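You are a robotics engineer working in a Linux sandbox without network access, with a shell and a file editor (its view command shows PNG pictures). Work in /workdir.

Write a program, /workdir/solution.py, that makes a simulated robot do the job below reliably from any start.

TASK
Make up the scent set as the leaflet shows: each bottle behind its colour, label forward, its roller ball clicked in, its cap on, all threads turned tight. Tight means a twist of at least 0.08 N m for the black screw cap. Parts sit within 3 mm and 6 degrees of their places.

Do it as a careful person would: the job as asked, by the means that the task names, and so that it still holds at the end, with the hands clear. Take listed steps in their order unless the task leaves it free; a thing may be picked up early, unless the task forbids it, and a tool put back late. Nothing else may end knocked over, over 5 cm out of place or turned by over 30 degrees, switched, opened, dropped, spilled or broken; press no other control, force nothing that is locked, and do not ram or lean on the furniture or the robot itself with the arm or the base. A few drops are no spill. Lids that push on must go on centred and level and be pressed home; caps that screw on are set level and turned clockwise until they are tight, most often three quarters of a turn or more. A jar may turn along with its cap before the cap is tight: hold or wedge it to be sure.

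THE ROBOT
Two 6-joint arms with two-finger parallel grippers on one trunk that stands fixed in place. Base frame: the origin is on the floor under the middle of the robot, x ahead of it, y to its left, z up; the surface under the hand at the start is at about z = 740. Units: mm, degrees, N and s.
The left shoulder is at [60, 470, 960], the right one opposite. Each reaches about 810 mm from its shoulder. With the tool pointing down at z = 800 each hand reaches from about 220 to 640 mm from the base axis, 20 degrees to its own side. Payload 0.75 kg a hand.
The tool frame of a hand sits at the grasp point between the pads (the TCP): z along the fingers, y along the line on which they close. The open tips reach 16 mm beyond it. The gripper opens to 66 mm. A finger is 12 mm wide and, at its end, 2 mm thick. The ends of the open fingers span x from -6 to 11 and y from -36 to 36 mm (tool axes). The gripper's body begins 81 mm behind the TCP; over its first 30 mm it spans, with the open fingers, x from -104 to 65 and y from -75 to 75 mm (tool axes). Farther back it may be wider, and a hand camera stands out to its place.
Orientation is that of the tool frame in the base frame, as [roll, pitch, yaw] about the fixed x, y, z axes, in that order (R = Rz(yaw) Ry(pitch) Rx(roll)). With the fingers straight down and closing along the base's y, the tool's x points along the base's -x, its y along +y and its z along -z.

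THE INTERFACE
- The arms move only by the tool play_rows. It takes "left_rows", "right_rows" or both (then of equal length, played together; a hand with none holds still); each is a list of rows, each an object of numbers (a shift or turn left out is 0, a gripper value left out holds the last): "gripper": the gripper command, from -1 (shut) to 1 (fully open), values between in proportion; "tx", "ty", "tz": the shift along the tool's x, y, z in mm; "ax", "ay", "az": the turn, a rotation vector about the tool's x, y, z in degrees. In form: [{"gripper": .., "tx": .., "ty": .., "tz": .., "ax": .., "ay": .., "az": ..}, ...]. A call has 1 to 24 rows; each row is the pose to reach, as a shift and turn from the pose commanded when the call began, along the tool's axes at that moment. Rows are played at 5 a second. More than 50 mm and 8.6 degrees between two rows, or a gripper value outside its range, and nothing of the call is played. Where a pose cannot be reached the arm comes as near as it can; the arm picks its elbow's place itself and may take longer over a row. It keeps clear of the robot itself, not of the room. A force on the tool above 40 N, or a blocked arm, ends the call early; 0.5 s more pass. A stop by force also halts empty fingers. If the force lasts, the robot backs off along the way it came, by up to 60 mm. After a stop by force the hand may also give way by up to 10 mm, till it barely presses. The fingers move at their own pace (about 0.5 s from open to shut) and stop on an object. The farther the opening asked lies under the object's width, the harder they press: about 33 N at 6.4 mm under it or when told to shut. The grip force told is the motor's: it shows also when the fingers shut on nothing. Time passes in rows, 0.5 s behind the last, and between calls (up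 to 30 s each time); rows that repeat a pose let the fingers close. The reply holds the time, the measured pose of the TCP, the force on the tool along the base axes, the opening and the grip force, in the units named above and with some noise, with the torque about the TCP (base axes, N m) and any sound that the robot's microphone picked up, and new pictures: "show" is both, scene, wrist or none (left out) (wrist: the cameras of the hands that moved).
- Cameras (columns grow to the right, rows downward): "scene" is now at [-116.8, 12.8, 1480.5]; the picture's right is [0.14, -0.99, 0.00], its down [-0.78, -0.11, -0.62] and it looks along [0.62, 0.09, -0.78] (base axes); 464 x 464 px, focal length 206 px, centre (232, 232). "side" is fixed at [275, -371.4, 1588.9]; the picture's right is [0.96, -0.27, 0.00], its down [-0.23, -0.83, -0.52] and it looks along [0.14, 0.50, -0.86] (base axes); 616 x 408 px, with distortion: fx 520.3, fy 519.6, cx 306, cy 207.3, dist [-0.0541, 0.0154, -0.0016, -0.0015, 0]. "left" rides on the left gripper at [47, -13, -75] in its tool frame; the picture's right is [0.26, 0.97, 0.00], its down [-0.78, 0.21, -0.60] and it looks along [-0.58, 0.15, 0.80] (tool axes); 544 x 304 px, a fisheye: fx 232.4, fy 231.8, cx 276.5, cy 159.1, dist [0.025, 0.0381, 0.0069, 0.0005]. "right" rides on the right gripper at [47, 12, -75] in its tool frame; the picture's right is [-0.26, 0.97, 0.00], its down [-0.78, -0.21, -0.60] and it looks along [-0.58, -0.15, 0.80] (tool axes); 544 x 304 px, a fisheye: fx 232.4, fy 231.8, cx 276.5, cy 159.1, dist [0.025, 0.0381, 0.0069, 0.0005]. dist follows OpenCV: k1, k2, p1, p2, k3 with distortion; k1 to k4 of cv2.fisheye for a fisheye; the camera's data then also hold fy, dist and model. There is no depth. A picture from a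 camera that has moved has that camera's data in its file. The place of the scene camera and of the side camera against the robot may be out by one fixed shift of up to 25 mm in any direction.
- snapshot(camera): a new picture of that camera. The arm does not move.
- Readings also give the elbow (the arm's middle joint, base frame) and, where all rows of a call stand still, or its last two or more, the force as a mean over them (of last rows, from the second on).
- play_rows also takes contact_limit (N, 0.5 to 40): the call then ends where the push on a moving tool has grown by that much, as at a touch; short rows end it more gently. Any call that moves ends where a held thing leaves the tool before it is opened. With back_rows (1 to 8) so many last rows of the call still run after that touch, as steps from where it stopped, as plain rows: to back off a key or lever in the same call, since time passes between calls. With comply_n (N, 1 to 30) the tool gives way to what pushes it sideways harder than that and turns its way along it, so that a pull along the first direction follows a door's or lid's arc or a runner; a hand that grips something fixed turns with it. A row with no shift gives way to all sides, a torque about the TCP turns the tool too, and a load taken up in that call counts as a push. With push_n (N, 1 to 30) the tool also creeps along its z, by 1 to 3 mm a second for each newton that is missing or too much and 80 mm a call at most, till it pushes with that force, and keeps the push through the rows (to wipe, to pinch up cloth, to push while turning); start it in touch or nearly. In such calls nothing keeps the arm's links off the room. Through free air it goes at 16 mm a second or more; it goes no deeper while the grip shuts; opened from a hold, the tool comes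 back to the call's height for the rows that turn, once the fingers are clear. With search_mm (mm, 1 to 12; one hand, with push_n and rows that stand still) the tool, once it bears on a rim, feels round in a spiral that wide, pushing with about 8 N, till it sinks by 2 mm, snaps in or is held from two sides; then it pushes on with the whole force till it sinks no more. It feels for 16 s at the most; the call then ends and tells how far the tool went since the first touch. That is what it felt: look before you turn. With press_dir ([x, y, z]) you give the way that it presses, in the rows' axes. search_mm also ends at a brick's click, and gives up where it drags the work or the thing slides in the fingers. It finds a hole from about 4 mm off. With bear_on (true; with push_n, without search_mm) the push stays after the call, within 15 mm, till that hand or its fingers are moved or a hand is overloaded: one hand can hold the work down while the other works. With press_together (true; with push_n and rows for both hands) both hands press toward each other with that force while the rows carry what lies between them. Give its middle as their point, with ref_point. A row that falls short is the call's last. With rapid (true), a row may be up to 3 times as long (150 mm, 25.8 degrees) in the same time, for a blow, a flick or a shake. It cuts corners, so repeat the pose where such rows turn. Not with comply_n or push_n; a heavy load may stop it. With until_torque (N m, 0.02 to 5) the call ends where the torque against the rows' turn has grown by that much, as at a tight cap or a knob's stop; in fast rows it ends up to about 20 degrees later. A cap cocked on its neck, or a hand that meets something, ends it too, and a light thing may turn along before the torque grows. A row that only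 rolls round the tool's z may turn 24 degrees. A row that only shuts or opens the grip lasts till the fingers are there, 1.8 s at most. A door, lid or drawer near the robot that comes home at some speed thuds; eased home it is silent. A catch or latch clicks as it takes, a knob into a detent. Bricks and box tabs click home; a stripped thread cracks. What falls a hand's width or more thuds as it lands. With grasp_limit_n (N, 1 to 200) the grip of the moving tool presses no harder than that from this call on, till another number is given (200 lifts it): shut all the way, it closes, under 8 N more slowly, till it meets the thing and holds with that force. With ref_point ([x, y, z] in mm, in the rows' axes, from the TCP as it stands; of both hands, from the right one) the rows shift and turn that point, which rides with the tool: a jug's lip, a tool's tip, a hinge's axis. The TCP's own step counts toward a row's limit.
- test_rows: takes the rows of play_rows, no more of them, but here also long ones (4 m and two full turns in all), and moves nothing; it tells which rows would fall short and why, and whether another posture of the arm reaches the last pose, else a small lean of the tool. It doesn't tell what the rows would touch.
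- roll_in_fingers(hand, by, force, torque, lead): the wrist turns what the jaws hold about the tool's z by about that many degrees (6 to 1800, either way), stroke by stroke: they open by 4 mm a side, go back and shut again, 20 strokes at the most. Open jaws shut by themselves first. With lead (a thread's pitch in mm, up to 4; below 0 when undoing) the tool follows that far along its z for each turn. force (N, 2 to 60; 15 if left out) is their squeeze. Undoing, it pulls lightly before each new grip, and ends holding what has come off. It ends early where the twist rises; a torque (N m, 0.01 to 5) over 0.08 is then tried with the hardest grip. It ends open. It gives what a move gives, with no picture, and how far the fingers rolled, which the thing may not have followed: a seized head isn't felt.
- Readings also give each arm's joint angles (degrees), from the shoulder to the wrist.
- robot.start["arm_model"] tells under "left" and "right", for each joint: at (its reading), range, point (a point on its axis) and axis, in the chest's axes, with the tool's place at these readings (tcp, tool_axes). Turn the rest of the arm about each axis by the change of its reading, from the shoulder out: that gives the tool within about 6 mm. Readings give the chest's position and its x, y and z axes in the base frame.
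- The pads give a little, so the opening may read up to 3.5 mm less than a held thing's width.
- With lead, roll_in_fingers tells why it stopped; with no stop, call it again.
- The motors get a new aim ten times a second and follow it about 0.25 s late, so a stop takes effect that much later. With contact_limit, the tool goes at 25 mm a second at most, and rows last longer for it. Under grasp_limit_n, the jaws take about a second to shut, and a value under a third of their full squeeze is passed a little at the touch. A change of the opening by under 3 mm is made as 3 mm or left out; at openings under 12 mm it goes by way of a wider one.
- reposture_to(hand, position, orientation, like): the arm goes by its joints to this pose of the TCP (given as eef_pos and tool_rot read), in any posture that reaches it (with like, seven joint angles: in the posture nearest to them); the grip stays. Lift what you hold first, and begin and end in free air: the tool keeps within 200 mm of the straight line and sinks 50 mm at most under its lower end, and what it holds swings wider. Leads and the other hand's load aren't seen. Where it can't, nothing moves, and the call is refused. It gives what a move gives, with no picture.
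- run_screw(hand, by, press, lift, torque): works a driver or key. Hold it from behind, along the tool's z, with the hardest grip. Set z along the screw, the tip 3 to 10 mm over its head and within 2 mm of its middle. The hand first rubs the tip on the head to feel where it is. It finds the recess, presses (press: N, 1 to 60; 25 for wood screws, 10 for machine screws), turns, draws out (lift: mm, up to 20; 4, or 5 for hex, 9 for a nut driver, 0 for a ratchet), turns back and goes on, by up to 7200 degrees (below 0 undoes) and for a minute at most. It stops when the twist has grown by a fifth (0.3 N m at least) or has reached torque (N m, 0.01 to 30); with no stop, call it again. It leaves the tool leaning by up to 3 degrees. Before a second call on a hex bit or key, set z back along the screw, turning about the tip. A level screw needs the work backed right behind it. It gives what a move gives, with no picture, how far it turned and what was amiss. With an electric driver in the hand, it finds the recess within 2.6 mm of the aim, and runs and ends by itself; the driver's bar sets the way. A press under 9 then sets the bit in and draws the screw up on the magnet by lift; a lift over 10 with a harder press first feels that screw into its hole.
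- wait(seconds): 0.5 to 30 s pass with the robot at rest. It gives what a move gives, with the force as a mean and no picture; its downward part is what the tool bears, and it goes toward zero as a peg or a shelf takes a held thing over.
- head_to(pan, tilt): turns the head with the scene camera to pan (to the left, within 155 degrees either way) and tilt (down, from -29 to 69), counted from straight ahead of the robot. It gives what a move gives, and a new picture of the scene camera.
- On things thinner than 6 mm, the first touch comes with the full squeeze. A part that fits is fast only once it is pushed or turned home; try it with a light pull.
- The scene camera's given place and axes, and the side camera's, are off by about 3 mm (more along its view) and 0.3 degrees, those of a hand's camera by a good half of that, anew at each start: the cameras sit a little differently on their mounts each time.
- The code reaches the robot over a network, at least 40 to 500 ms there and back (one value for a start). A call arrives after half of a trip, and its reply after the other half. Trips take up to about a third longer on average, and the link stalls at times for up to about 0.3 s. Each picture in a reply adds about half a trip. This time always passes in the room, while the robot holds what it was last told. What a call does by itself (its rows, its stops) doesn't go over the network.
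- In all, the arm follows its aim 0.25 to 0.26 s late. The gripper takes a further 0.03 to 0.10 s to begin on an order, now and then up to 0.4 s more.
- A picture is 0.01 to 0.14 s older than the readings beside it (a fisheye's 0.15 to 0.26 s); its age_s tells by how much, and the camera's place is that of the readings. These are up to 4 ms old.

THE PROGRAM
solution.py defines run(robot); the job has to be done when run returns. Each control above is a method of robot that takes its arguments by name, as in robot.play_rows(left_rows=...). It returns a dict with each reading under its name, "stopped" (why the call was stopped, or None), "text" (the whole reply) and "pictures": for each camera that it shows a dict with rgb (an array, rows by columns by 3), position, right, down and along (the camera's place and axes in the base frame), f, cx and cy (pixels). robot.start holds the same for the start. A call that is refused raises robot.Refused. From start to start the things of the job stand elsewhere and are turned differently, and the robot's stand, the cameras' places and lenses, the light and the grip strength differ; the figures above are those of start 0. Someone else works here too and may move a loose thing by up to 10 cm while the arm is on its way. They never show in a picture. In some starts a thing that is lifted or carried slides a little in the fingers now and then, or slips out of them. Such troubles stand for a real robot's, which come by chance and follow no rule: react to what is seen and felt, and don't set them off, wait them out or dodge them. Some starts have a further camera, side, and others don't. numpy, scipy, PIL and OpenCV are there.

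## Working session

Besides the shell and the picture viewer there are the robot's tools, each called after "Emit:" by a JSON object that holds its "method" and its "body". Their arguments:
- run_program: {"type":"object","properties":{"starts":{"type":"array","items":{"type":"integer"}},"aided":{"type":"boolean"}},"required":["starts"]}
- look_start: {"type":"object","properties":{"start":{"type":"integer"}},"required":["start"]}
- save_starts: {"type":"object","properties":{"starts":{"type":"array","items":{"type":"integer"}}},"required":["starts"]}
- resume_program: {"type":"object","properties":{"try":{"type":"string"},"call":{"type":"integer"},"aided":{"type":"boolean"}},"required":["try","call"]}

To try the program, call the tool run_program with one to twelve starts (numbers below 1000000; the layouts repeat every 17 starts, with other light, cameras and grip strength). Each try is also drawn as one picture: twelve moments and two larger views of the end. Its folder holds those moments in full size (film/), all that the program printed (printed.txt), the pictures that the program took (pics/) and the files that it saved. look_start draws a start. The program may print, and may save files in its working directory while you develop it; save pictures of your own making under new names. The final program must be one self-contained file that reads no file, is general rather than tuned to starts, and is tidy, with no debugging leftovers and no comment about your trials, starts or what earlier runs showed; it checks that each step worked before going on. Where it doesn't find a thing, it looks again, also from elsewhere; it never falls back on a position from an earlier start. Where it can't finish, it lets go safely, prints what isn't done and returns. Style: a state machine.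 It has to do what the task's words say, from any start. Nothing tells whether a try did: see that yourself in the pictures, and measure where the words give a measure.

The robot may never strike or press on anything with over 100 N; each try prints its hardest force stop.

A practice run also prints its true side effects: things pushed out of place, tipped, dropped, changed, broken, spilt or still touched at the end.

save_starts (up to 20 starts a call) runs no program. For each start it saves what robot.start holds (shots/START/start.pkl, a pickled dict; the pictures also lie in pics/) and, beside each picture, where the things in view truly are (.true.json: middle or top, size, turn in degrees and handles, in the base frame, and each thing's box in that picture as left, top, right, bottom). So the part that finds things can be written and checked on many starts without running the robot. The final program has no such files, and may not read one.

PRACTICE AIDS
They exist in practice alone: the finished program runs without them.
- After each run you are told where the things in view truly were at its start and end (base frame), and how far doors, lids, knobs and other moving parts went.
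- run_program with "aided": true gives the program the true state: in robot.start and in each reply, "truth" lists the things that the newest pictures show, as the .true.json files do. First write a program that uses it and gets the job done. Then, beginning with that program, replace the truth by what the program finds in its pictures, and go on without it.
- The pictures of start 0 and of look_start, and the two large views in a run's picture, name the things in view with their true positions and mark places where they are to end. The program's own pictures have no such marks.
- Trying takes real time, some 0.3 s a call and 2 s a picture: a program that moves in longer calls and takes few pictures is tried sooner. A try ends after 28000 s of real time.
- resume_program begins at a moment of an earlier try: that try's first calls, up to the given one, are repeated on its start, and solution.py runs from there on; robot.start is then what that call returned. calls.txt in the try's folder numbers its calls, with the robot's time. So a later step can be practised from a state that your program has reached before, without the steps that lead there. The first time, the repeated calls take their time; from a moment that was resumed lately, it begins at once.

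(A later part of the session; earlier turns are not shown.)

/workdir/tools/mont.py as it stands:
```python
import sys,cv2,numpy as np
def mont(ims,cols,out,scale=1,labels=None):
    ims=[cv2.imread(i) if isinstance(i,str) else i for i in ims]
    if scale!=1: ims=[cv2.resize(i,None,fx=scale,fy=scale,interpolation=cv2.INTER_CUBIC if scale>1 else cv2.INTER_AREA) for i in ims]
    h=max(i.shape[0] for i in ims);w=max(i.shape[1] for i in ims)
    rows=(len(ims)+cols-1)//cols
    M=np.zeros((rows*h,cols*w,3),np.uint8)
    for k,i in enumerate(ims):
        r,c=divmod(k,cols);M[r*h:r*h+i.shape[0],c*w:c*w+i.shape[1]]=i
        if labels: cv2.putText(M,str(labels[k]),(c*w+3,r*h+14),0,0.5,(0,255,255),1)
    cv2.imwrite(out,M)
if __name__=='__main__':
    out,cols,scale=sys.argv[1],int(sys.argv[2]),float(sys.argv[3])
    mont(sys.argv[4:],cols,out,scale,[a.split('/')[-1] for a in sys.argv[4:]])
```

View /workdir/v/side0.png

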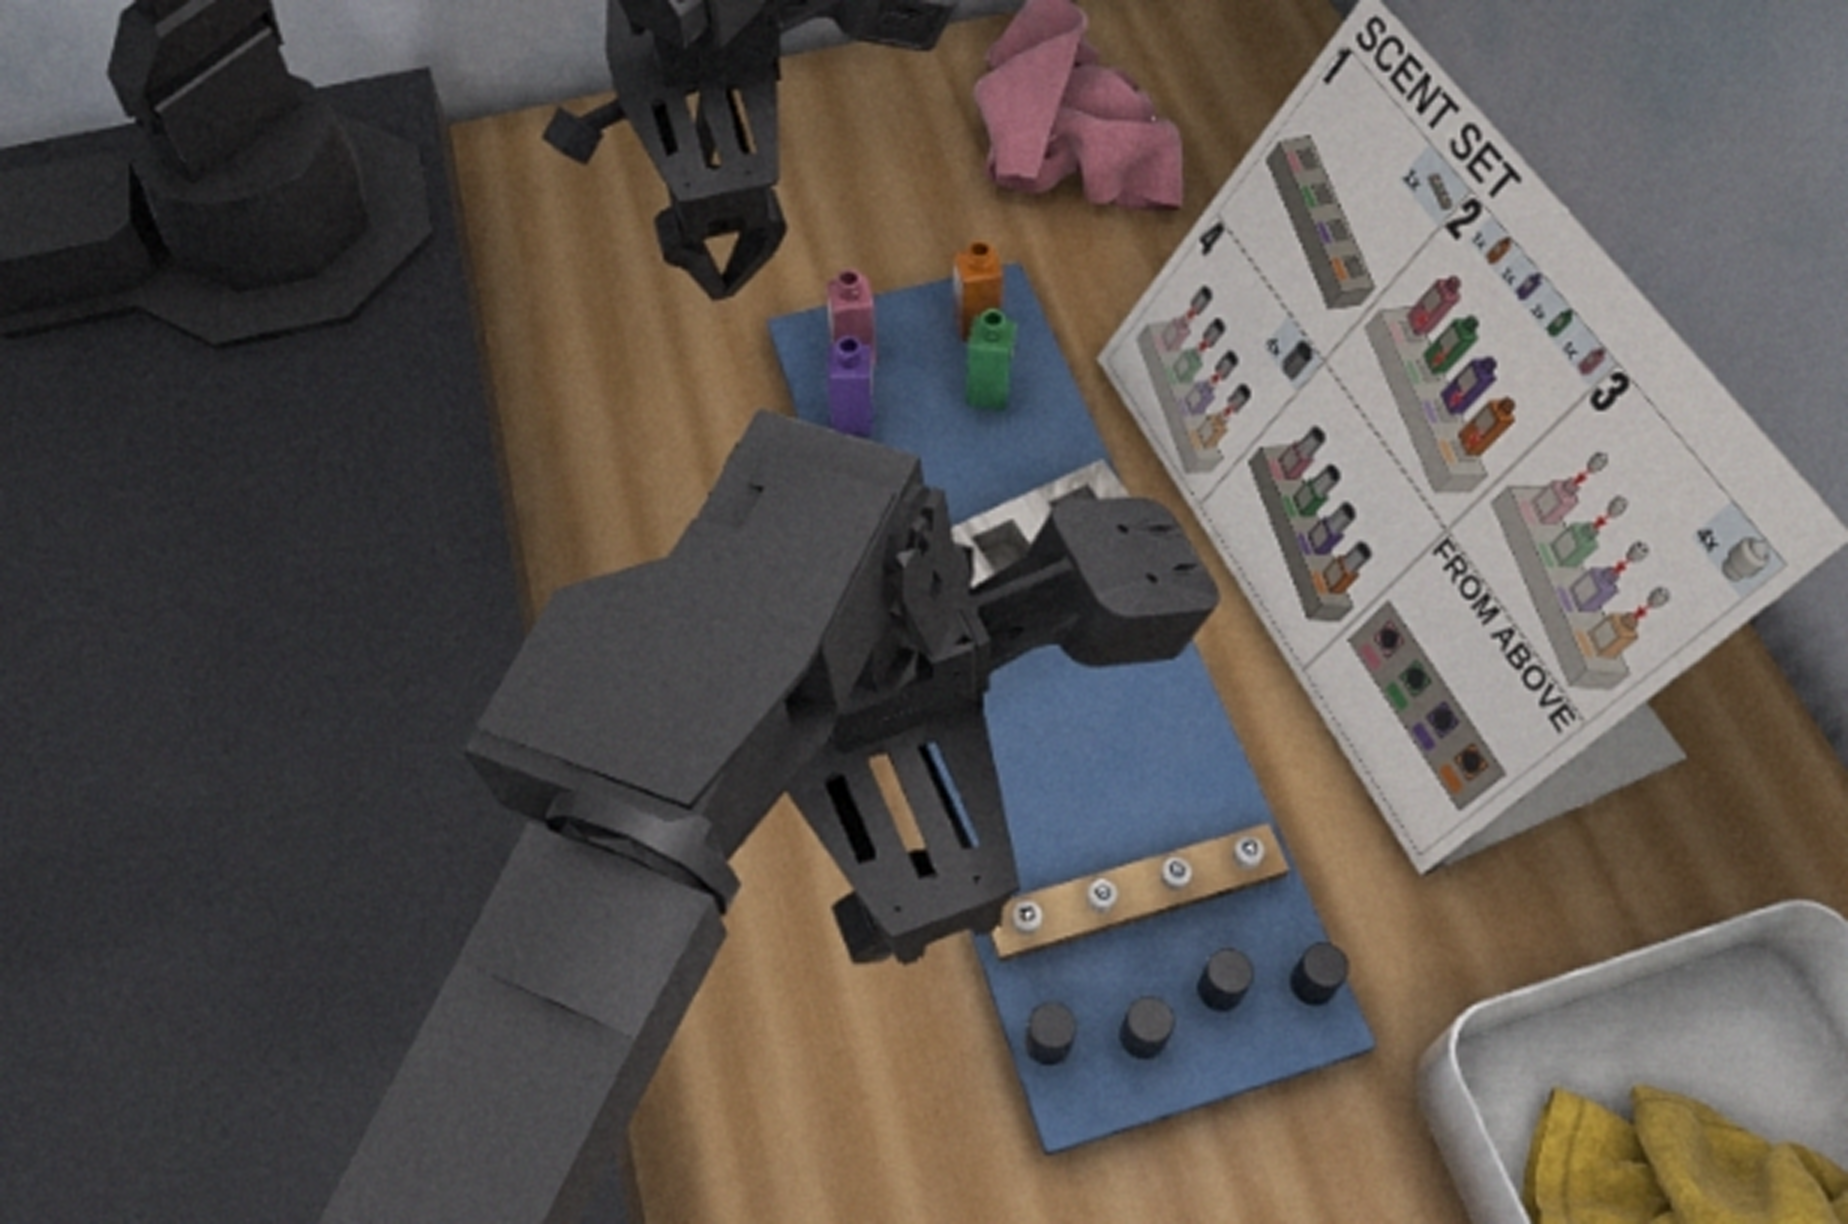

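View /workdir/v/side_a.png

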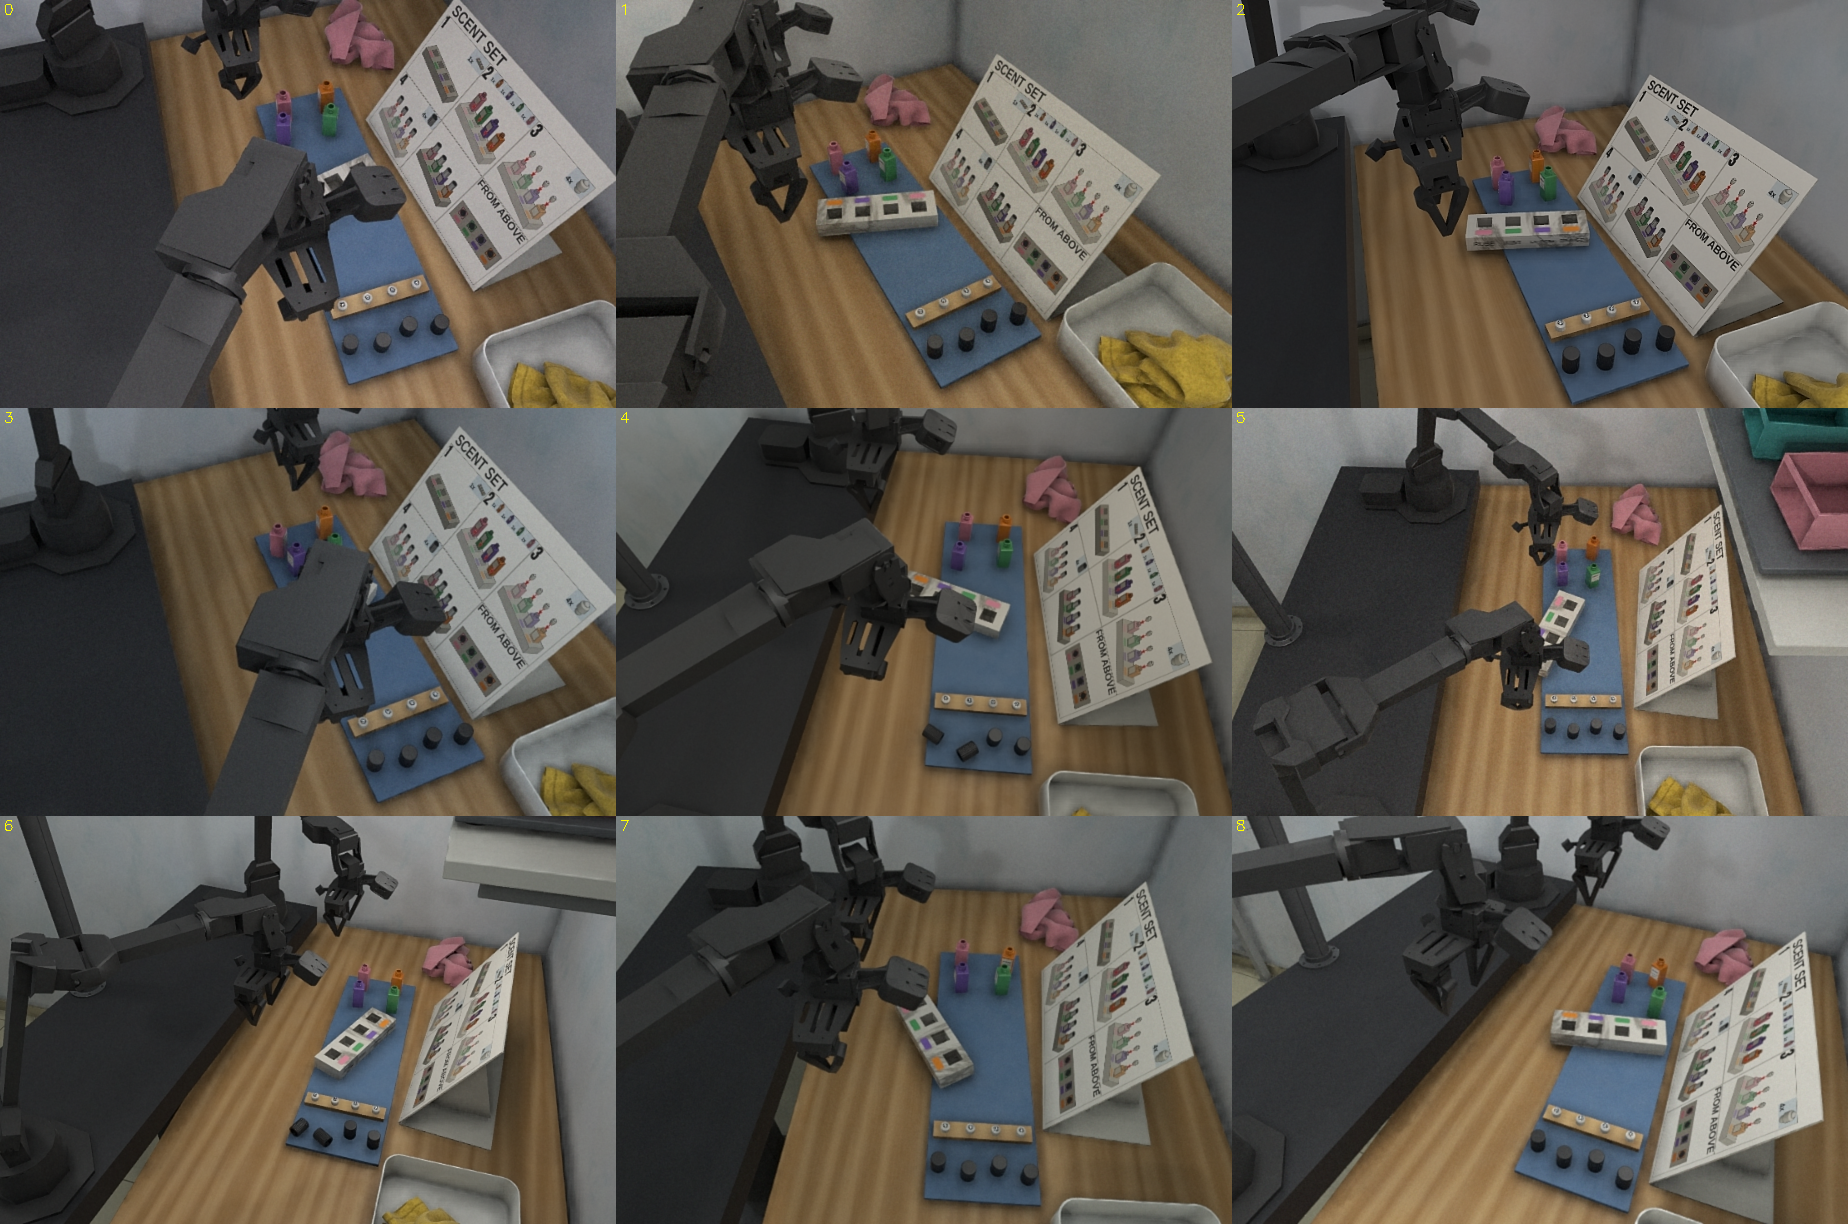

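View /workdir/v/scene_a.png

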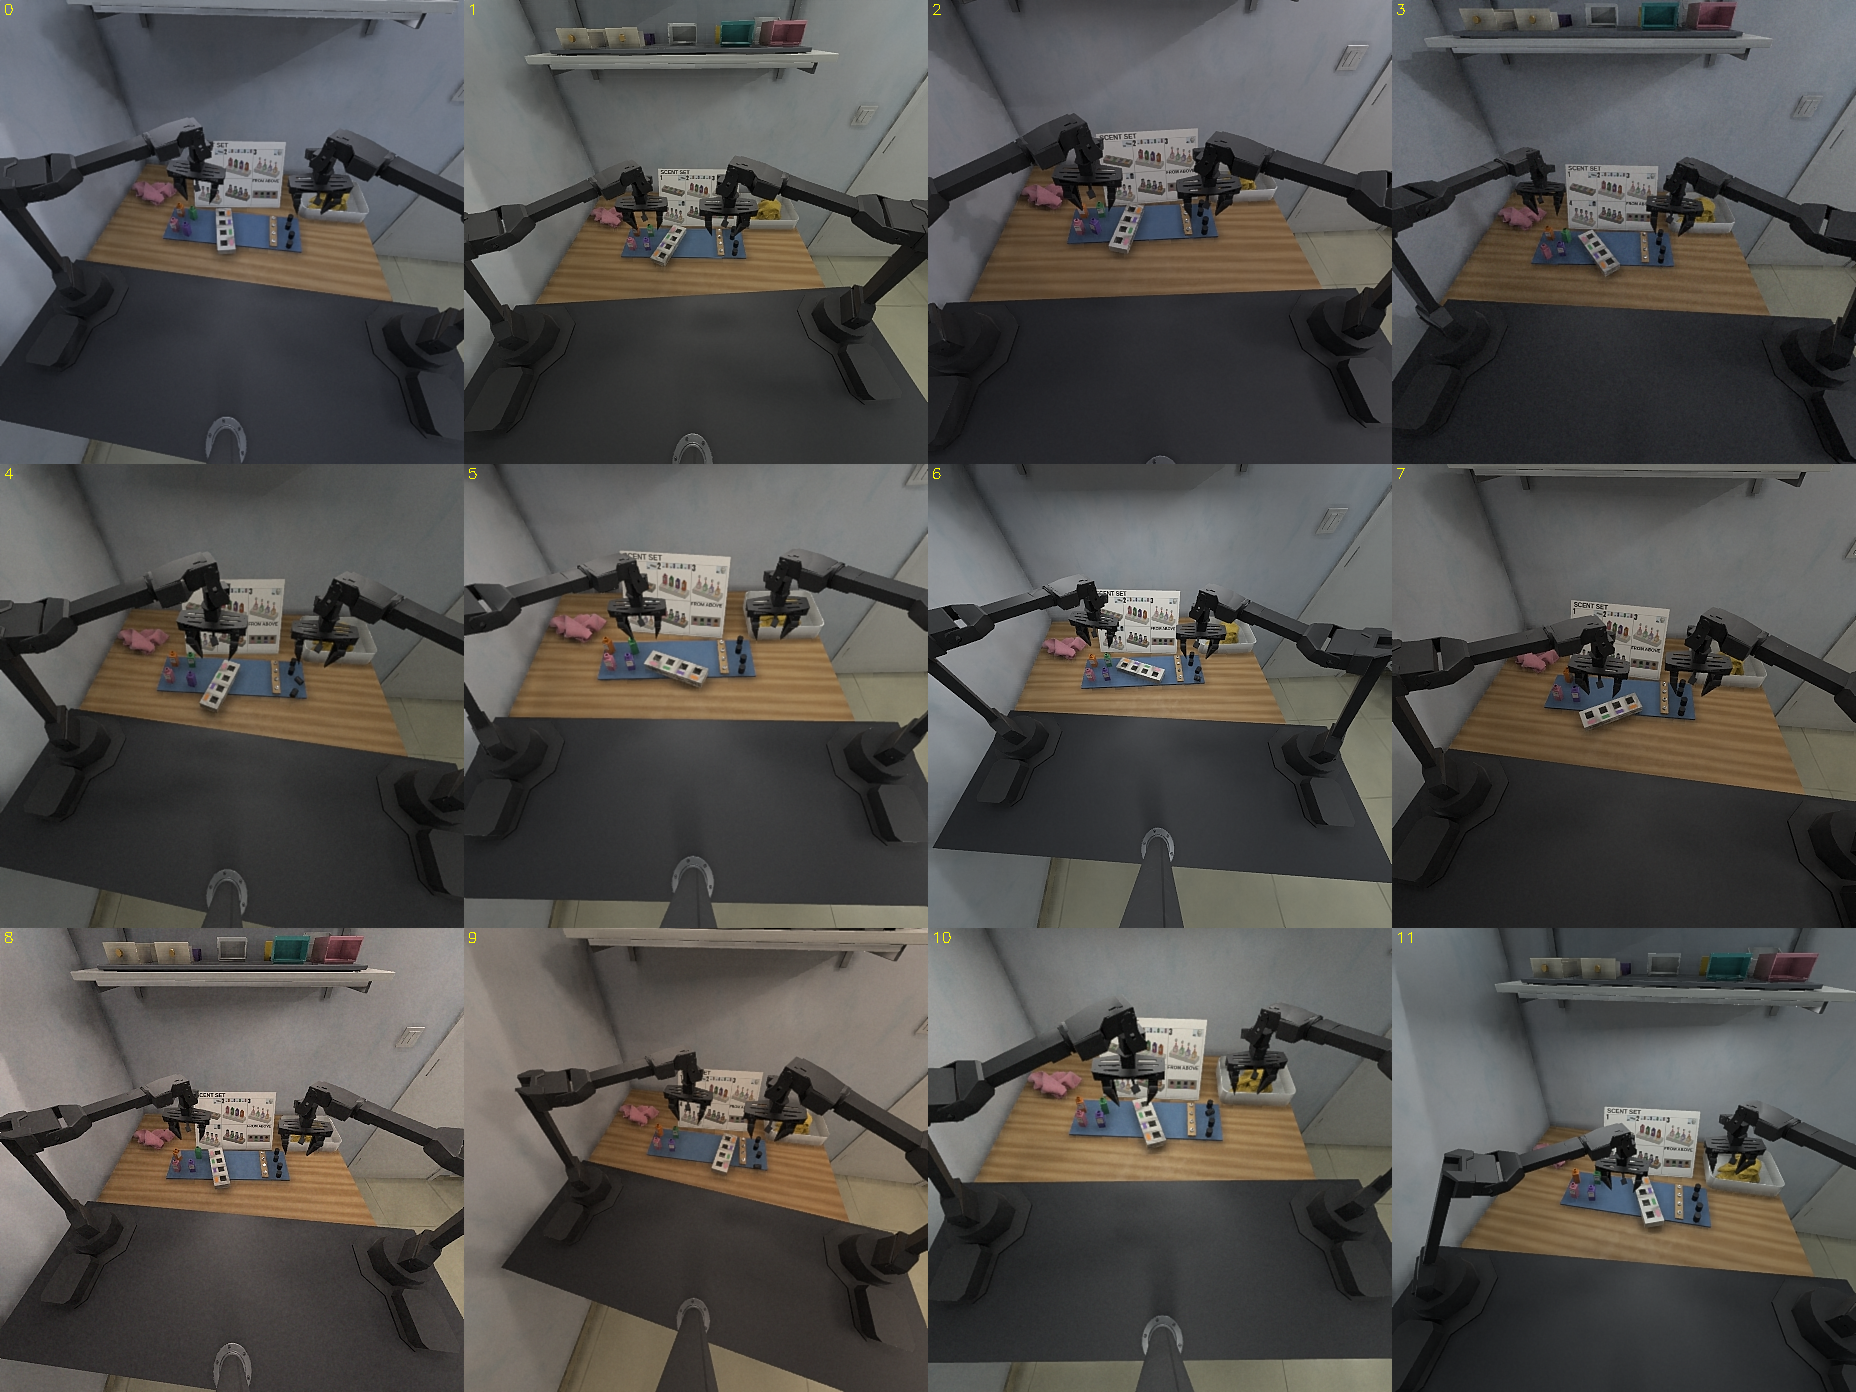

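```bash
cd /workdir; python3 -c "
import json,glob
for s in range(17):
    T={}
    for c in ['scene','side','left','right']:
        for t in json.load(open(f'shots/{s}/pics/000_{c}.true.json'))['things']:
            T[(t['name'],tuple(t['centre']))]=t
    print('---',s)
    for k in sorted(T):
        t=T[k]; print('  ',t['name'][:14],t['centre'],t['size'],t.get('yaw'),t.get('tilt'),t['foot_top_z'],{a:b for a,b in t.items() if a not in('name','centre','size','yaw','tilt','foot_top_z','box')} or '') if ('roller' not in t['name'] or t['tilt']>0 or k==min(q for q in T if 'roller' in q[0])) else None
" | sed 's/\.0//g'
```

```text
--- 0
   black screw ca [401, -171, 769] [25, 25, 33] -89 0 [753, 786] 
   black screw ca [451, -181, 769] [25, 25, 33] -89 0 [753, 786] 
   black screw ca [501, -168, 769] [25, 25, 33] -89 0 [753, 786] 
   black screw ca [551, -179, 769] [25, 25, 33] -89 0 [753, 786] 
   blue work boar [470, 76, 752] [600, 190, 24] -89 0 [740, 764] 
   green scent bo [500, 266, 790] [28, 28, 75] 153 0 [753, 828] 
   marble tester  [440, 108, 769] [232, 72, 34] 13 1 [750, 787] 
   orange scent b [510, 327, 790] [28, 28, 75] -93 0 [753, 828] 
   pink scent bot [420, 325, 790] [28, 28, 75] -96 0 [753, 828] 
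   purple scent b [405, 269, 790] [28, 28, 75] 75 0 [753, 828] 
   roller ball [408, -105, 768] [16, 16, 24] -89 0 [756, 780] 
--- 1
   black screw ca [407, -226, 769] [25, 25, 33] -94 0 [753, 786] 
   black screw ca [456, -242, 769] [25, 25, 33] -94 0 [753, 786] 
   black screw ca [507, -234, 769] [25, 25, 33] -94 0 [753, 786] 
   black screw ca [556, -249, 769] [25, 25, 33] -94 0 [753, 786] 
   blue work boar [500, 13, 752] [600, 190, 24] -94 0 [740, 764] 
   green scent bo [558, 184, 790] [28, 28, 75] -89 0 [753, 828] 
   marble tester  [476, 85, 769] [232, 72, 34] 153 1 [750, 788] 
   orange scent b [564, 259, 790] [28, 28, 75] -98 0 [753, 828] 
   pink scent bot [474, 265, 790] [28, 28, 75] -101 0 [753, 828] 
   purple scent b [468, 190, 790] [28, 28, 75] -85 0 [753, 828] 
   roller ball [421, -162, 768] [16, 16, 24] -94 0 [756, 780] 
--- 2
   black screw ca [470, -204, 769] [25, 25, 33] -89 0 [753, 786] 
   black screw ca [520, -215, 769] [25, 25, 33] -89 0 [753, 786] 
   black screw ca [570, -202, 769] [25, 25, 33] -89 0 [753, 786] 
   black screw ca [620, -213, 769] [25, 25, 33] -89 0 [753, 786] 
   blue work boar [540, 43, 752] [600, 190, 24] -89 0 [740, 764] 
   green scent bo [582, 219, 790] [28, 28, 75] -84 0 [753, 828] 
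   marble tester  [500, 104, 769] [232, 72, 34] -15 1 [750, 788] 
   orange scent b [580, 294, 790] [28, 28, 75] -93 0 [753, 828] 
   pink scent bot [490, 292, 790] [28, 28, 75] -96 0 [753, 828] 
   purple scent b [493, 230, 790] [28, 28, 75] -119 0 [753, 828] 
   roller ball [478, -138, 768] [16, 16, 24] -89 0 [756, 780] 
--- 3
   black screw ca [426, -114, 769] [25, 25, 33] -88 0 [753, 786] 
   black screw ca [477, -124, 769] [25, 25, 33] -88 0 [753, 786] 
   black screw ca [526, -111, 769] [25, 25, 33] -88 0 [753, 786] 
   black screw ca [577, -121, 769] [25, 25, 33] -88 0 [753, 786] 
   blue work boar [494, 133, 752] [600, 190, 24] -88 0 [740, 764] 
   green scent bo [522, 305, 790] [28, 28, 75] 70 0 [753, 828] 
   marble tester  [453, 154, 769] [232, 72, 34] -143 1 [750, 788] 
   orange scent b [532, 385, 790] [28, 28, 75] -92 0 [753, 828] 
   pink scent bot [426, 367, 790] [28, 28, 75] 53 0 [753, 828] 
   purple scent b [444, 307, 790] [28, 28, 75] -79 0 [753, 828] 
   roller ball [434, -49, 768] [16, 16, 24] -88 0 [756, 780] 
   scent set leaf [709, 114, 873] [420, 193, 265] -89 0 [740, 1005] Traceback (most recent call last):
  File "<string>", line 10, in <module>
    t=T[k]; print('  ',t['name'][:14],t['centre'],t['size'],t.get('yaw'),t.get('tilt'),t['foot_top_z'],{a:b for a,b in t.items() if a not in('name','centre','size','yaw','tilt','foot_top_z','box')} or '') if ('roller' not in t['name'] or t['tilt']>0 or k==min(q for q in T if 'roller' in q[0])) else None
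                                                  ~^^^^^^^^
KeyError: 'size'
```

View /workdir/v/side_b.png

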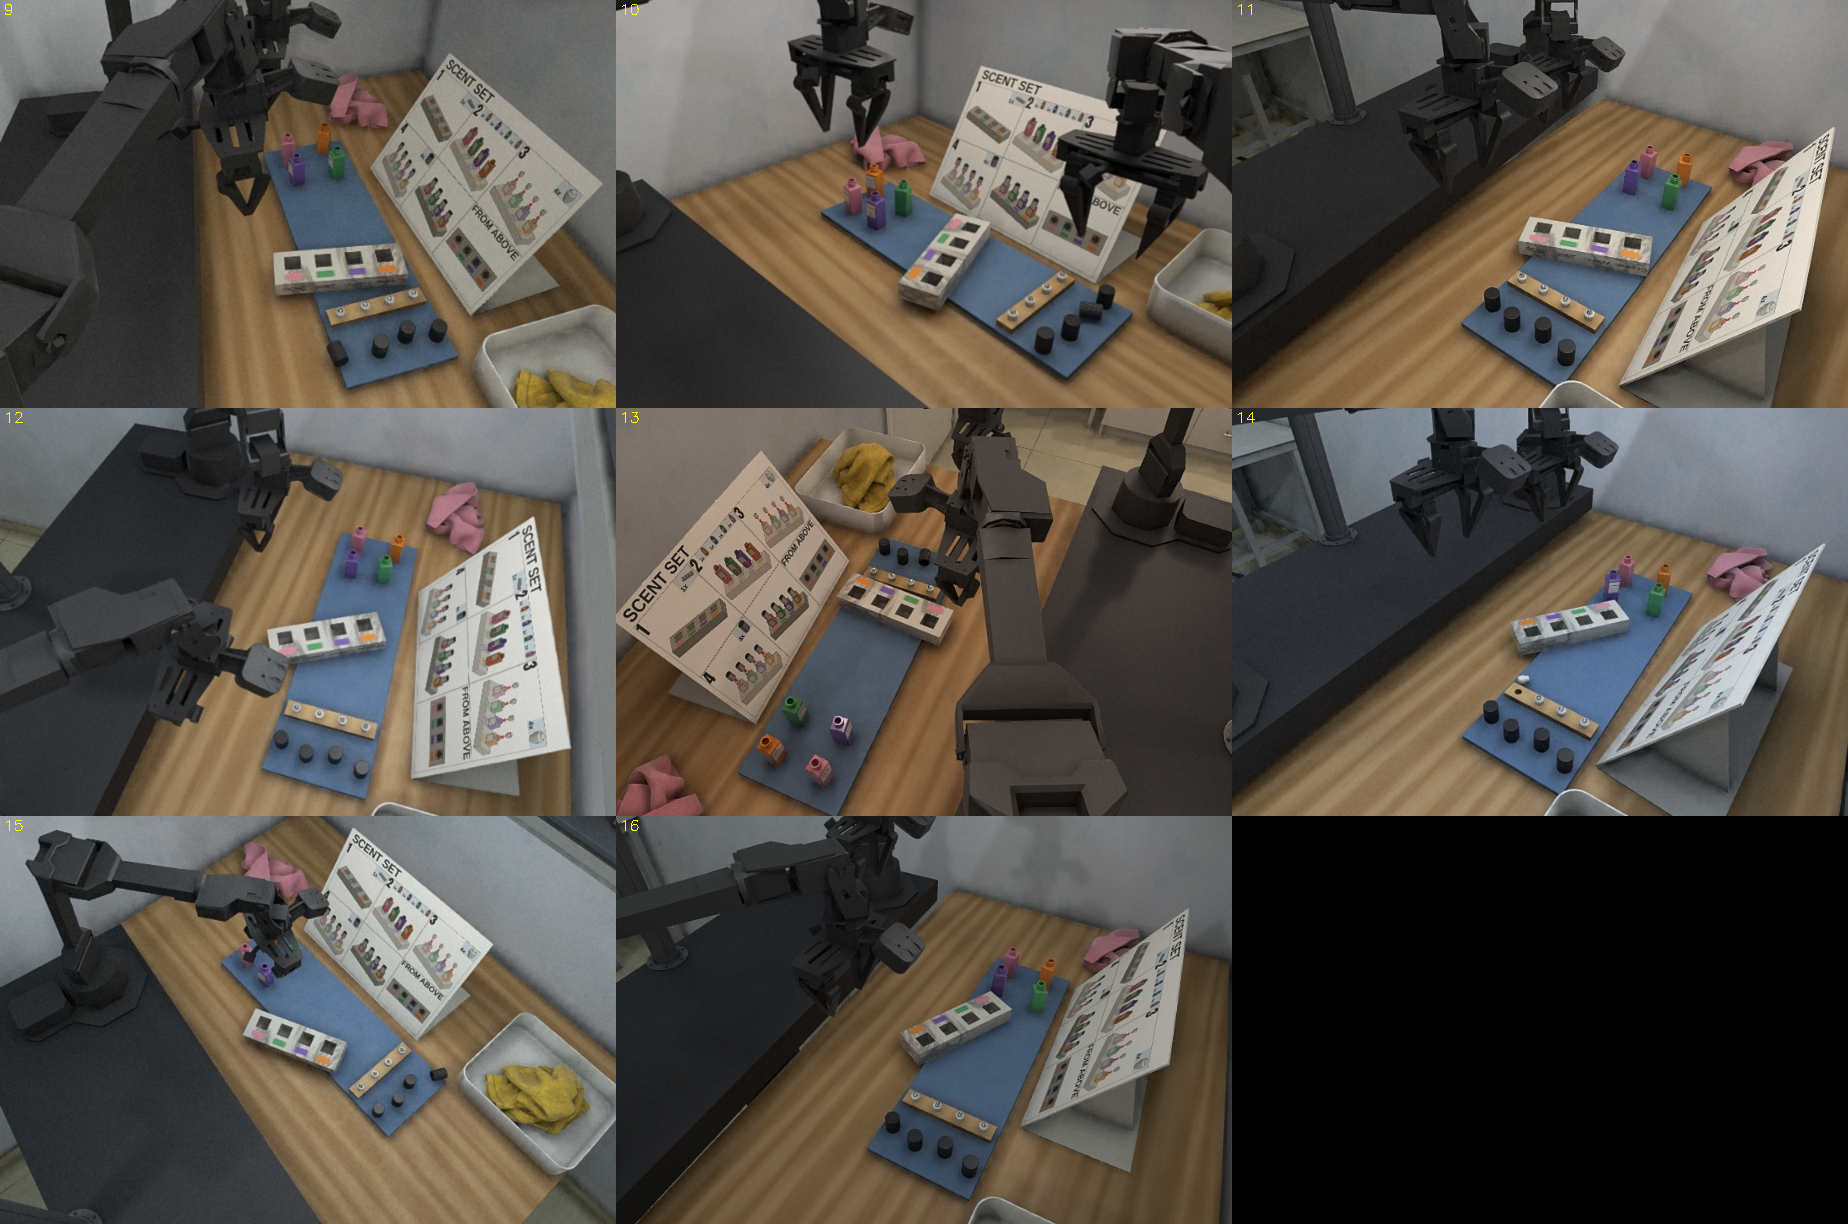

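```bash
cd /workdir; python3 -c "
import json,glob
for s in range(3,17):
    T={}
    for c in ['scene','side','left','right']:
        for t in json.load(open(f'shots/{s}/pics/000_{c}.true.json'))['things']:
            T[(t['name'],tuple(t['centre']))]=t
    print('---',s)
    for k in sorted(T):
        t=T[k]
        if 'size' not in t: print('   ',t) if s<5 else None; continue
        if ('roller' in t['name'] or 'cap' in t['name']) and t['tilt']==0 and k!=min(q for q in T if q[0]==k[0]): continue
        print('  ',t['name'][:8],t['centre'],t['size'] if t['tilt']>5 else '',t.get('yaw'),t.get('tilt'),t['foot_top_z'] if t['tilt']>0 else '',{a:b for a,b in t.items() if a not in('name','centre','size','yaw','tilt','foot_top_z','box')} or '')
" | sed 's/\.0//g'
```

```text
--- 3
   black sc [426, -114, 769]  -88 0  
   blue wor [494, 133, 752]  -88 0  
   green sc [522, 305, 790]  70 0  
   marble t [453, 154, 769]  -143 1 [750, 788] 
   orange s [532, 385, 790]  -92 0  
   pink sce [426, 367, 790]  53 0  
   purple s [444, 307, 790]  -79 0  
   roller b [434, -49, 768]  -88 0  
   scent se [709, 114, 873]  -89 0  
    {'name': 'towel', 'centre': [661, 575, 766], 'corners': [[586, 513, 765], [714, 461, 748], [710, 688, 743], [669, 694, 759]], 'top_z': 806, 'own_corners': [[669, 482, 743], [723, 571, 743], [710, 688, 743], [610, 495, 773]], 'lies_open': 0.2, 'box': [537, 102, 568, 113]}
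--- 4
   black sc [407, -158, 765] [25, 25, 33] 68 91 [750, 781] 
   black sc [472, -178, 766] [25, 25, 33] 131 90 [749, 782] 
   blue wor [468, 95, 752]  -85 0  
   green sc [497, 274, 790]  -80 0  
   marble t [399, 129, 769]  166 1 [749, 788] 
   orange s [490, 348, 790]  -89 0  
   pink sce [400, 340, 790]  -92 0  
   purple s [396, 247, 790]  171 0  
   roller b [419, -90, 768]  -85 0  
--- 5
   black sc [422, -171, 769]  -88 0  
   blue wor [487, 77, 752]  -88 0  
   green sc [516, 249, 790]  27 0  
   marble t [419, 76, 770]  -112 0  
   orange s [517, 347, 790]  -115 0  
   pink sce [433, 325, 790]  -95 0  
   purple s [436, 250, 790]  -79 0  
   roller b [428, -106, 768]  -88 0  
   scent se [725, 93, 873]  -95 0  
--- 6
   black sc [431, -153, 765] [25, 25, 33] -122 90 [753, 778] 
   black sc [484, -159, 765] [25, 25, 33] 80 90 [753, 778] 
   blue wor [479, 118, 752]  -84 0  
   green sc [504, 297, 790]  -79 0  
   marble t [462, 129, 770]  72 0  
   orange s [496, 371, 790]  -88 0  
   pink sce [407, 361, 790]  -91 0  
   purple s [415, 287, 790]  -75 0  
   roller b [432, -68, 768]  -84 0  
   scent se [706, 162, 873]  -89 0  
--- 7
   black sc [472, -129, 769]  -88 0  
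   blue wor [539, 118, 752]  -88 0  
   green sc [578, 295, 790]  -83 0  
   marble t [436, 141, 767] [232, 72, 34] -60 7 [739, 795] 
   orange s [590, 353, 790]  -12 0  
   pink sce [486, 367, 790]  -95 0  
   purple s [488, 292, 790]  -79 0  
   roller b [479, -64, 768]  -88 0  
--- 8
   black sc [428, -166, 769]  -86 0  
   blue wor [484, 84, 752]  -86 0  
   green sc [514, 242, 790]  88 0  
   marble t [445, 129, 769]  -163 1 [750, 787] 
   orange s [489, 346, 790]  -26 0  
   pink sce [419, 330, 790]  -93 0  
   purple s [425, 255, 790]  -77 0  
   roller b [432, -100, 768]  -86 0  
   scent se [694, 73, 873]  -85 0  
--- 9
   black sc [383, -155, 765] [25, 25, 33] -171 90 [753, 778] 
   blue wor [451, 101, 752]  -84 0  
   green sc [478, 280, 790]  -79 0  
   marble t [422, 7, 769]  -5 1 [750, 787] 
   orange s [469, 370, 790]  -116 0  
   pink sce [381, 345, 790]  -91 0  
   purple s [389, 271, 790]  -75 0  
   roller b [403, -85, 768]  -84 0  
   scent se [691, 106, 873]  -81 0  
--- 10
   black sc [412, -187, 769]  -93 0  
   black sc [520, -205, 765] [25, 25, 33] -153 90 [753, 778] 
   blue wor [502, 53, 752]  -93 0  
   green sc [538, 225, 790]  -162 0  
   marble t [469, 46, 769]  -163 1 [750, 788] 
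   orange s [544, 319, 790]  -75 0  
   pink sce [471, 305, 790]  -100 0  
   purple s [467, 230, 790]  -84 0  
   roller b [425, -123, 768]  -93 0  
   white wa [700, -415, 775]  87 0  
--- 11
   black sc [389, -239, 769]  -95 0  
   blue wor [487, -2, 752]  -95 0  
   green sc [548, 168, 790]  -90 0  
   marble t [459, -47, 769]  15 1 [750, 787] 
   orange s [545, 261, 790]  103 0  
   pink sce [466, 251, 790]  -102 0  
   purple s [459, 176, 790]  -86 0  
   roller b [404, -175, 768]  -95 0  
   scent se [718, -52, 873]  -91 0  
--- 12
   black sc [409, -114, 769]  -91 0  
   blue wor [486, 130, 752]  -91 0  
   green sc [516, 311, 790]  108 0  
   marble t [433, 111, 769]  26 1 [750, 788] 
   orange s [533, 380, 790]  -95 0  
   pink sce [443, 380, 790]  -98 0  
   purple s [443, 305, 790]  -82 0  
   roller b [418, -49, 768]  -91 0  
   scent se [722, 106, 873]  -84 0  
--- 13
   black sc [407, -173, 769]  -86 0  
   black sc [463, -189, 765] [25, 25, 33] 172 90 [753, 778] 
   blue wor [464, 77, 752]  -86 0  
   green sc [497, 255, 790]  -81 0  
   marble t [455, -31, 769]  1 1 [751, 787] 
   orange s [491, 330, 790]  -90 0  
   pink sce [402, 323, 790]  -93 0  
   purple s [407, 248, 790]  -77 0  
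   roller b [411, -107, 768]  -86 0  
   white wa [721, -361, 775]  94 0  
--- 14
   black sc [396, -178, 769]  -90 0  
   blue wor [473, 66, 752]  -90 0  
   green sc [519, 241, 790]  -85 0  
   marble t [396, 85, 769]  -130 2 [748, 789] 
   orange s [504, 322, 790]  -158 0  
   pink sce [418, 311, 790]  -93 0  
   purple s [417, 236, 790]  41 0  
   roller b [394, -83, 761] [16, 16, 24] 141 90 [751, 771] 
   scent se [698, 42, 873]  -95 0  
--- 15
   black sc [419, -121, 769]  -84 0  
   black sc [586, -134, 765] [25, 25, 33] -105 91 [750, 781] 
   blue wor [466, 131, 752]  -84 0  
   green sc [492, 310, 790]  -79 0  
   marble t [365, 122, 768] [232, 72, 34] -59 8 [739, 796] 
   orange s [483, 384, 790]  -88 0  
   pink sce [394, 374, 790]  -91 0  
   purple s [402, 300, 790]  -75 0  
   roller b [421, -56, 768]  -84 0  
   scent se [686, 182, 873]  -85 0  
--- 16
   black sc [427, -101, 769]  -91 0  
   blue wor [508, 142, 752]  -91 0  
   green sc [561, 304, 790]  115 0  
   marble t [432, 160, 769]  -121 3 [748, 790] 
   orange s [558, 391, 790]  -95 0  
   pink sce [468, 393, 790]  -98 0  
   purple s [467, 318, 790]  -82 0  
   roller b [438, -37, 768]  -91 0  
```

Emit:
{"method": "look_start", "body": {"start": 7}}

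```text
time: 0.0
left_eef_pos: [323.7, 141.0, 1008.2]
left_tool_rot: [179.3, -0.5, 179.9]
left_wrist_force: [0.7, -0.6, 0.4]
left_wrist_torque: [0.04, 0.04, 0.01]
left_width: 66.0
left_grasp_force: 0.1
left_joint angles: [51.3, 13.1, 0.0, 82.7, 0.0, 85.0, 51.1]
left_elbow: [139.0, 371.9, 1238.8]
right_eef_pos: [337.0, -101.8, 1035.8]
right_tool_rot: [-179.3, -0.6, -179.7]
right_wrist_force: [0.3, 0.0, 0.5]
right_wrist_torque: [-0.02, -0.01, 0.01]
right_width: 66.0
right_grasp_force: 0.0
right_joint angles: [53.0, 21.3, 0.0, 65.3, 0.1, 94.4, 52.6]
right_elbow: [158.7, -339.0, 1218.1]
chest position: [-0.1, 0.1, 959.9]
chest axes: [[1.0, 0.0, 0.0], [0.0, 1.0, 0.0], [0.0, 0.0, 1.0]]
head pan, tilt: [7.8, 48.5]
pictures: runs/002_start7/pics/000_scene.png, runs/002_start7/pics/000_right.png, runs/002_start7/pics/000_left.png, runs/002_start7/pics/000_side.png
```

```bash
cd /workdir; python3 -c "
import pickle,sys,cv2
sys.path.insert(0,'tools')
from mont import mont
ims=[]
for s in [5,6,11]:
    d=pickle.load(open(f'shots/{s}/start.pkl','rb'))
    for c in ['left','right']:
        ims.append(d['pictures'][c]['rgb'][:,:,::-1].copy())
mont(ims,2,'v/a.png',1.7)
"
```

```text
(no output)
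```

View /workdir/v/a.png

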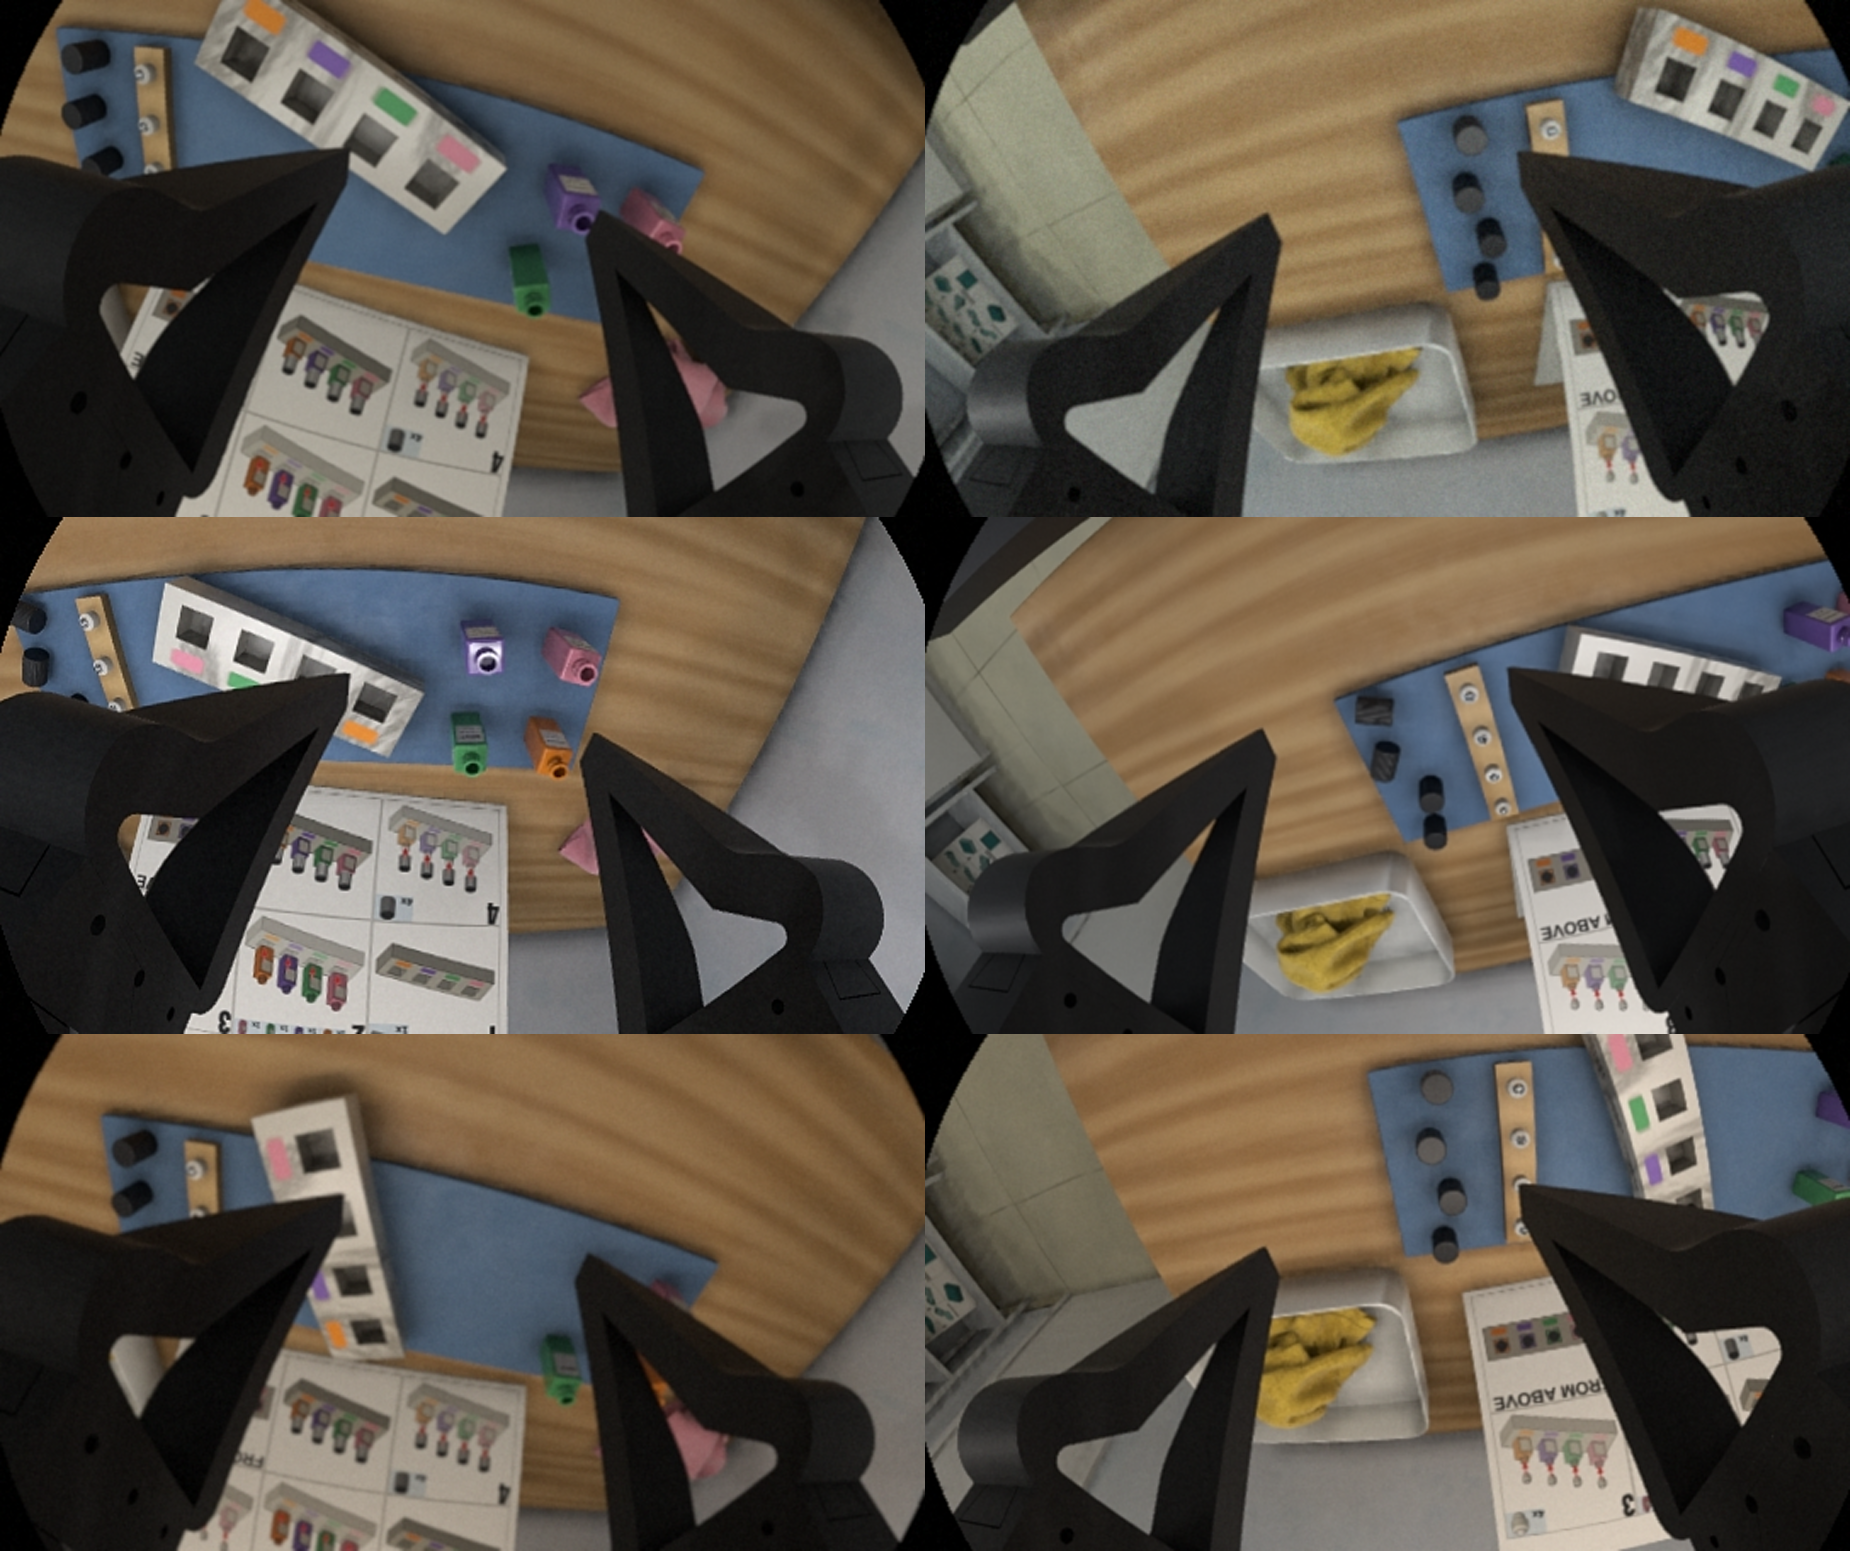

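```bash
cd /workdir; python3 tools/mont.py v/a.png 2 1.5 runs/002_start7/pics/000_side.png runs/002_start7/pics/000_left.png; ls runs runs/*
```

```text
runs:
002_start7

runs/002_start7:
pics
```

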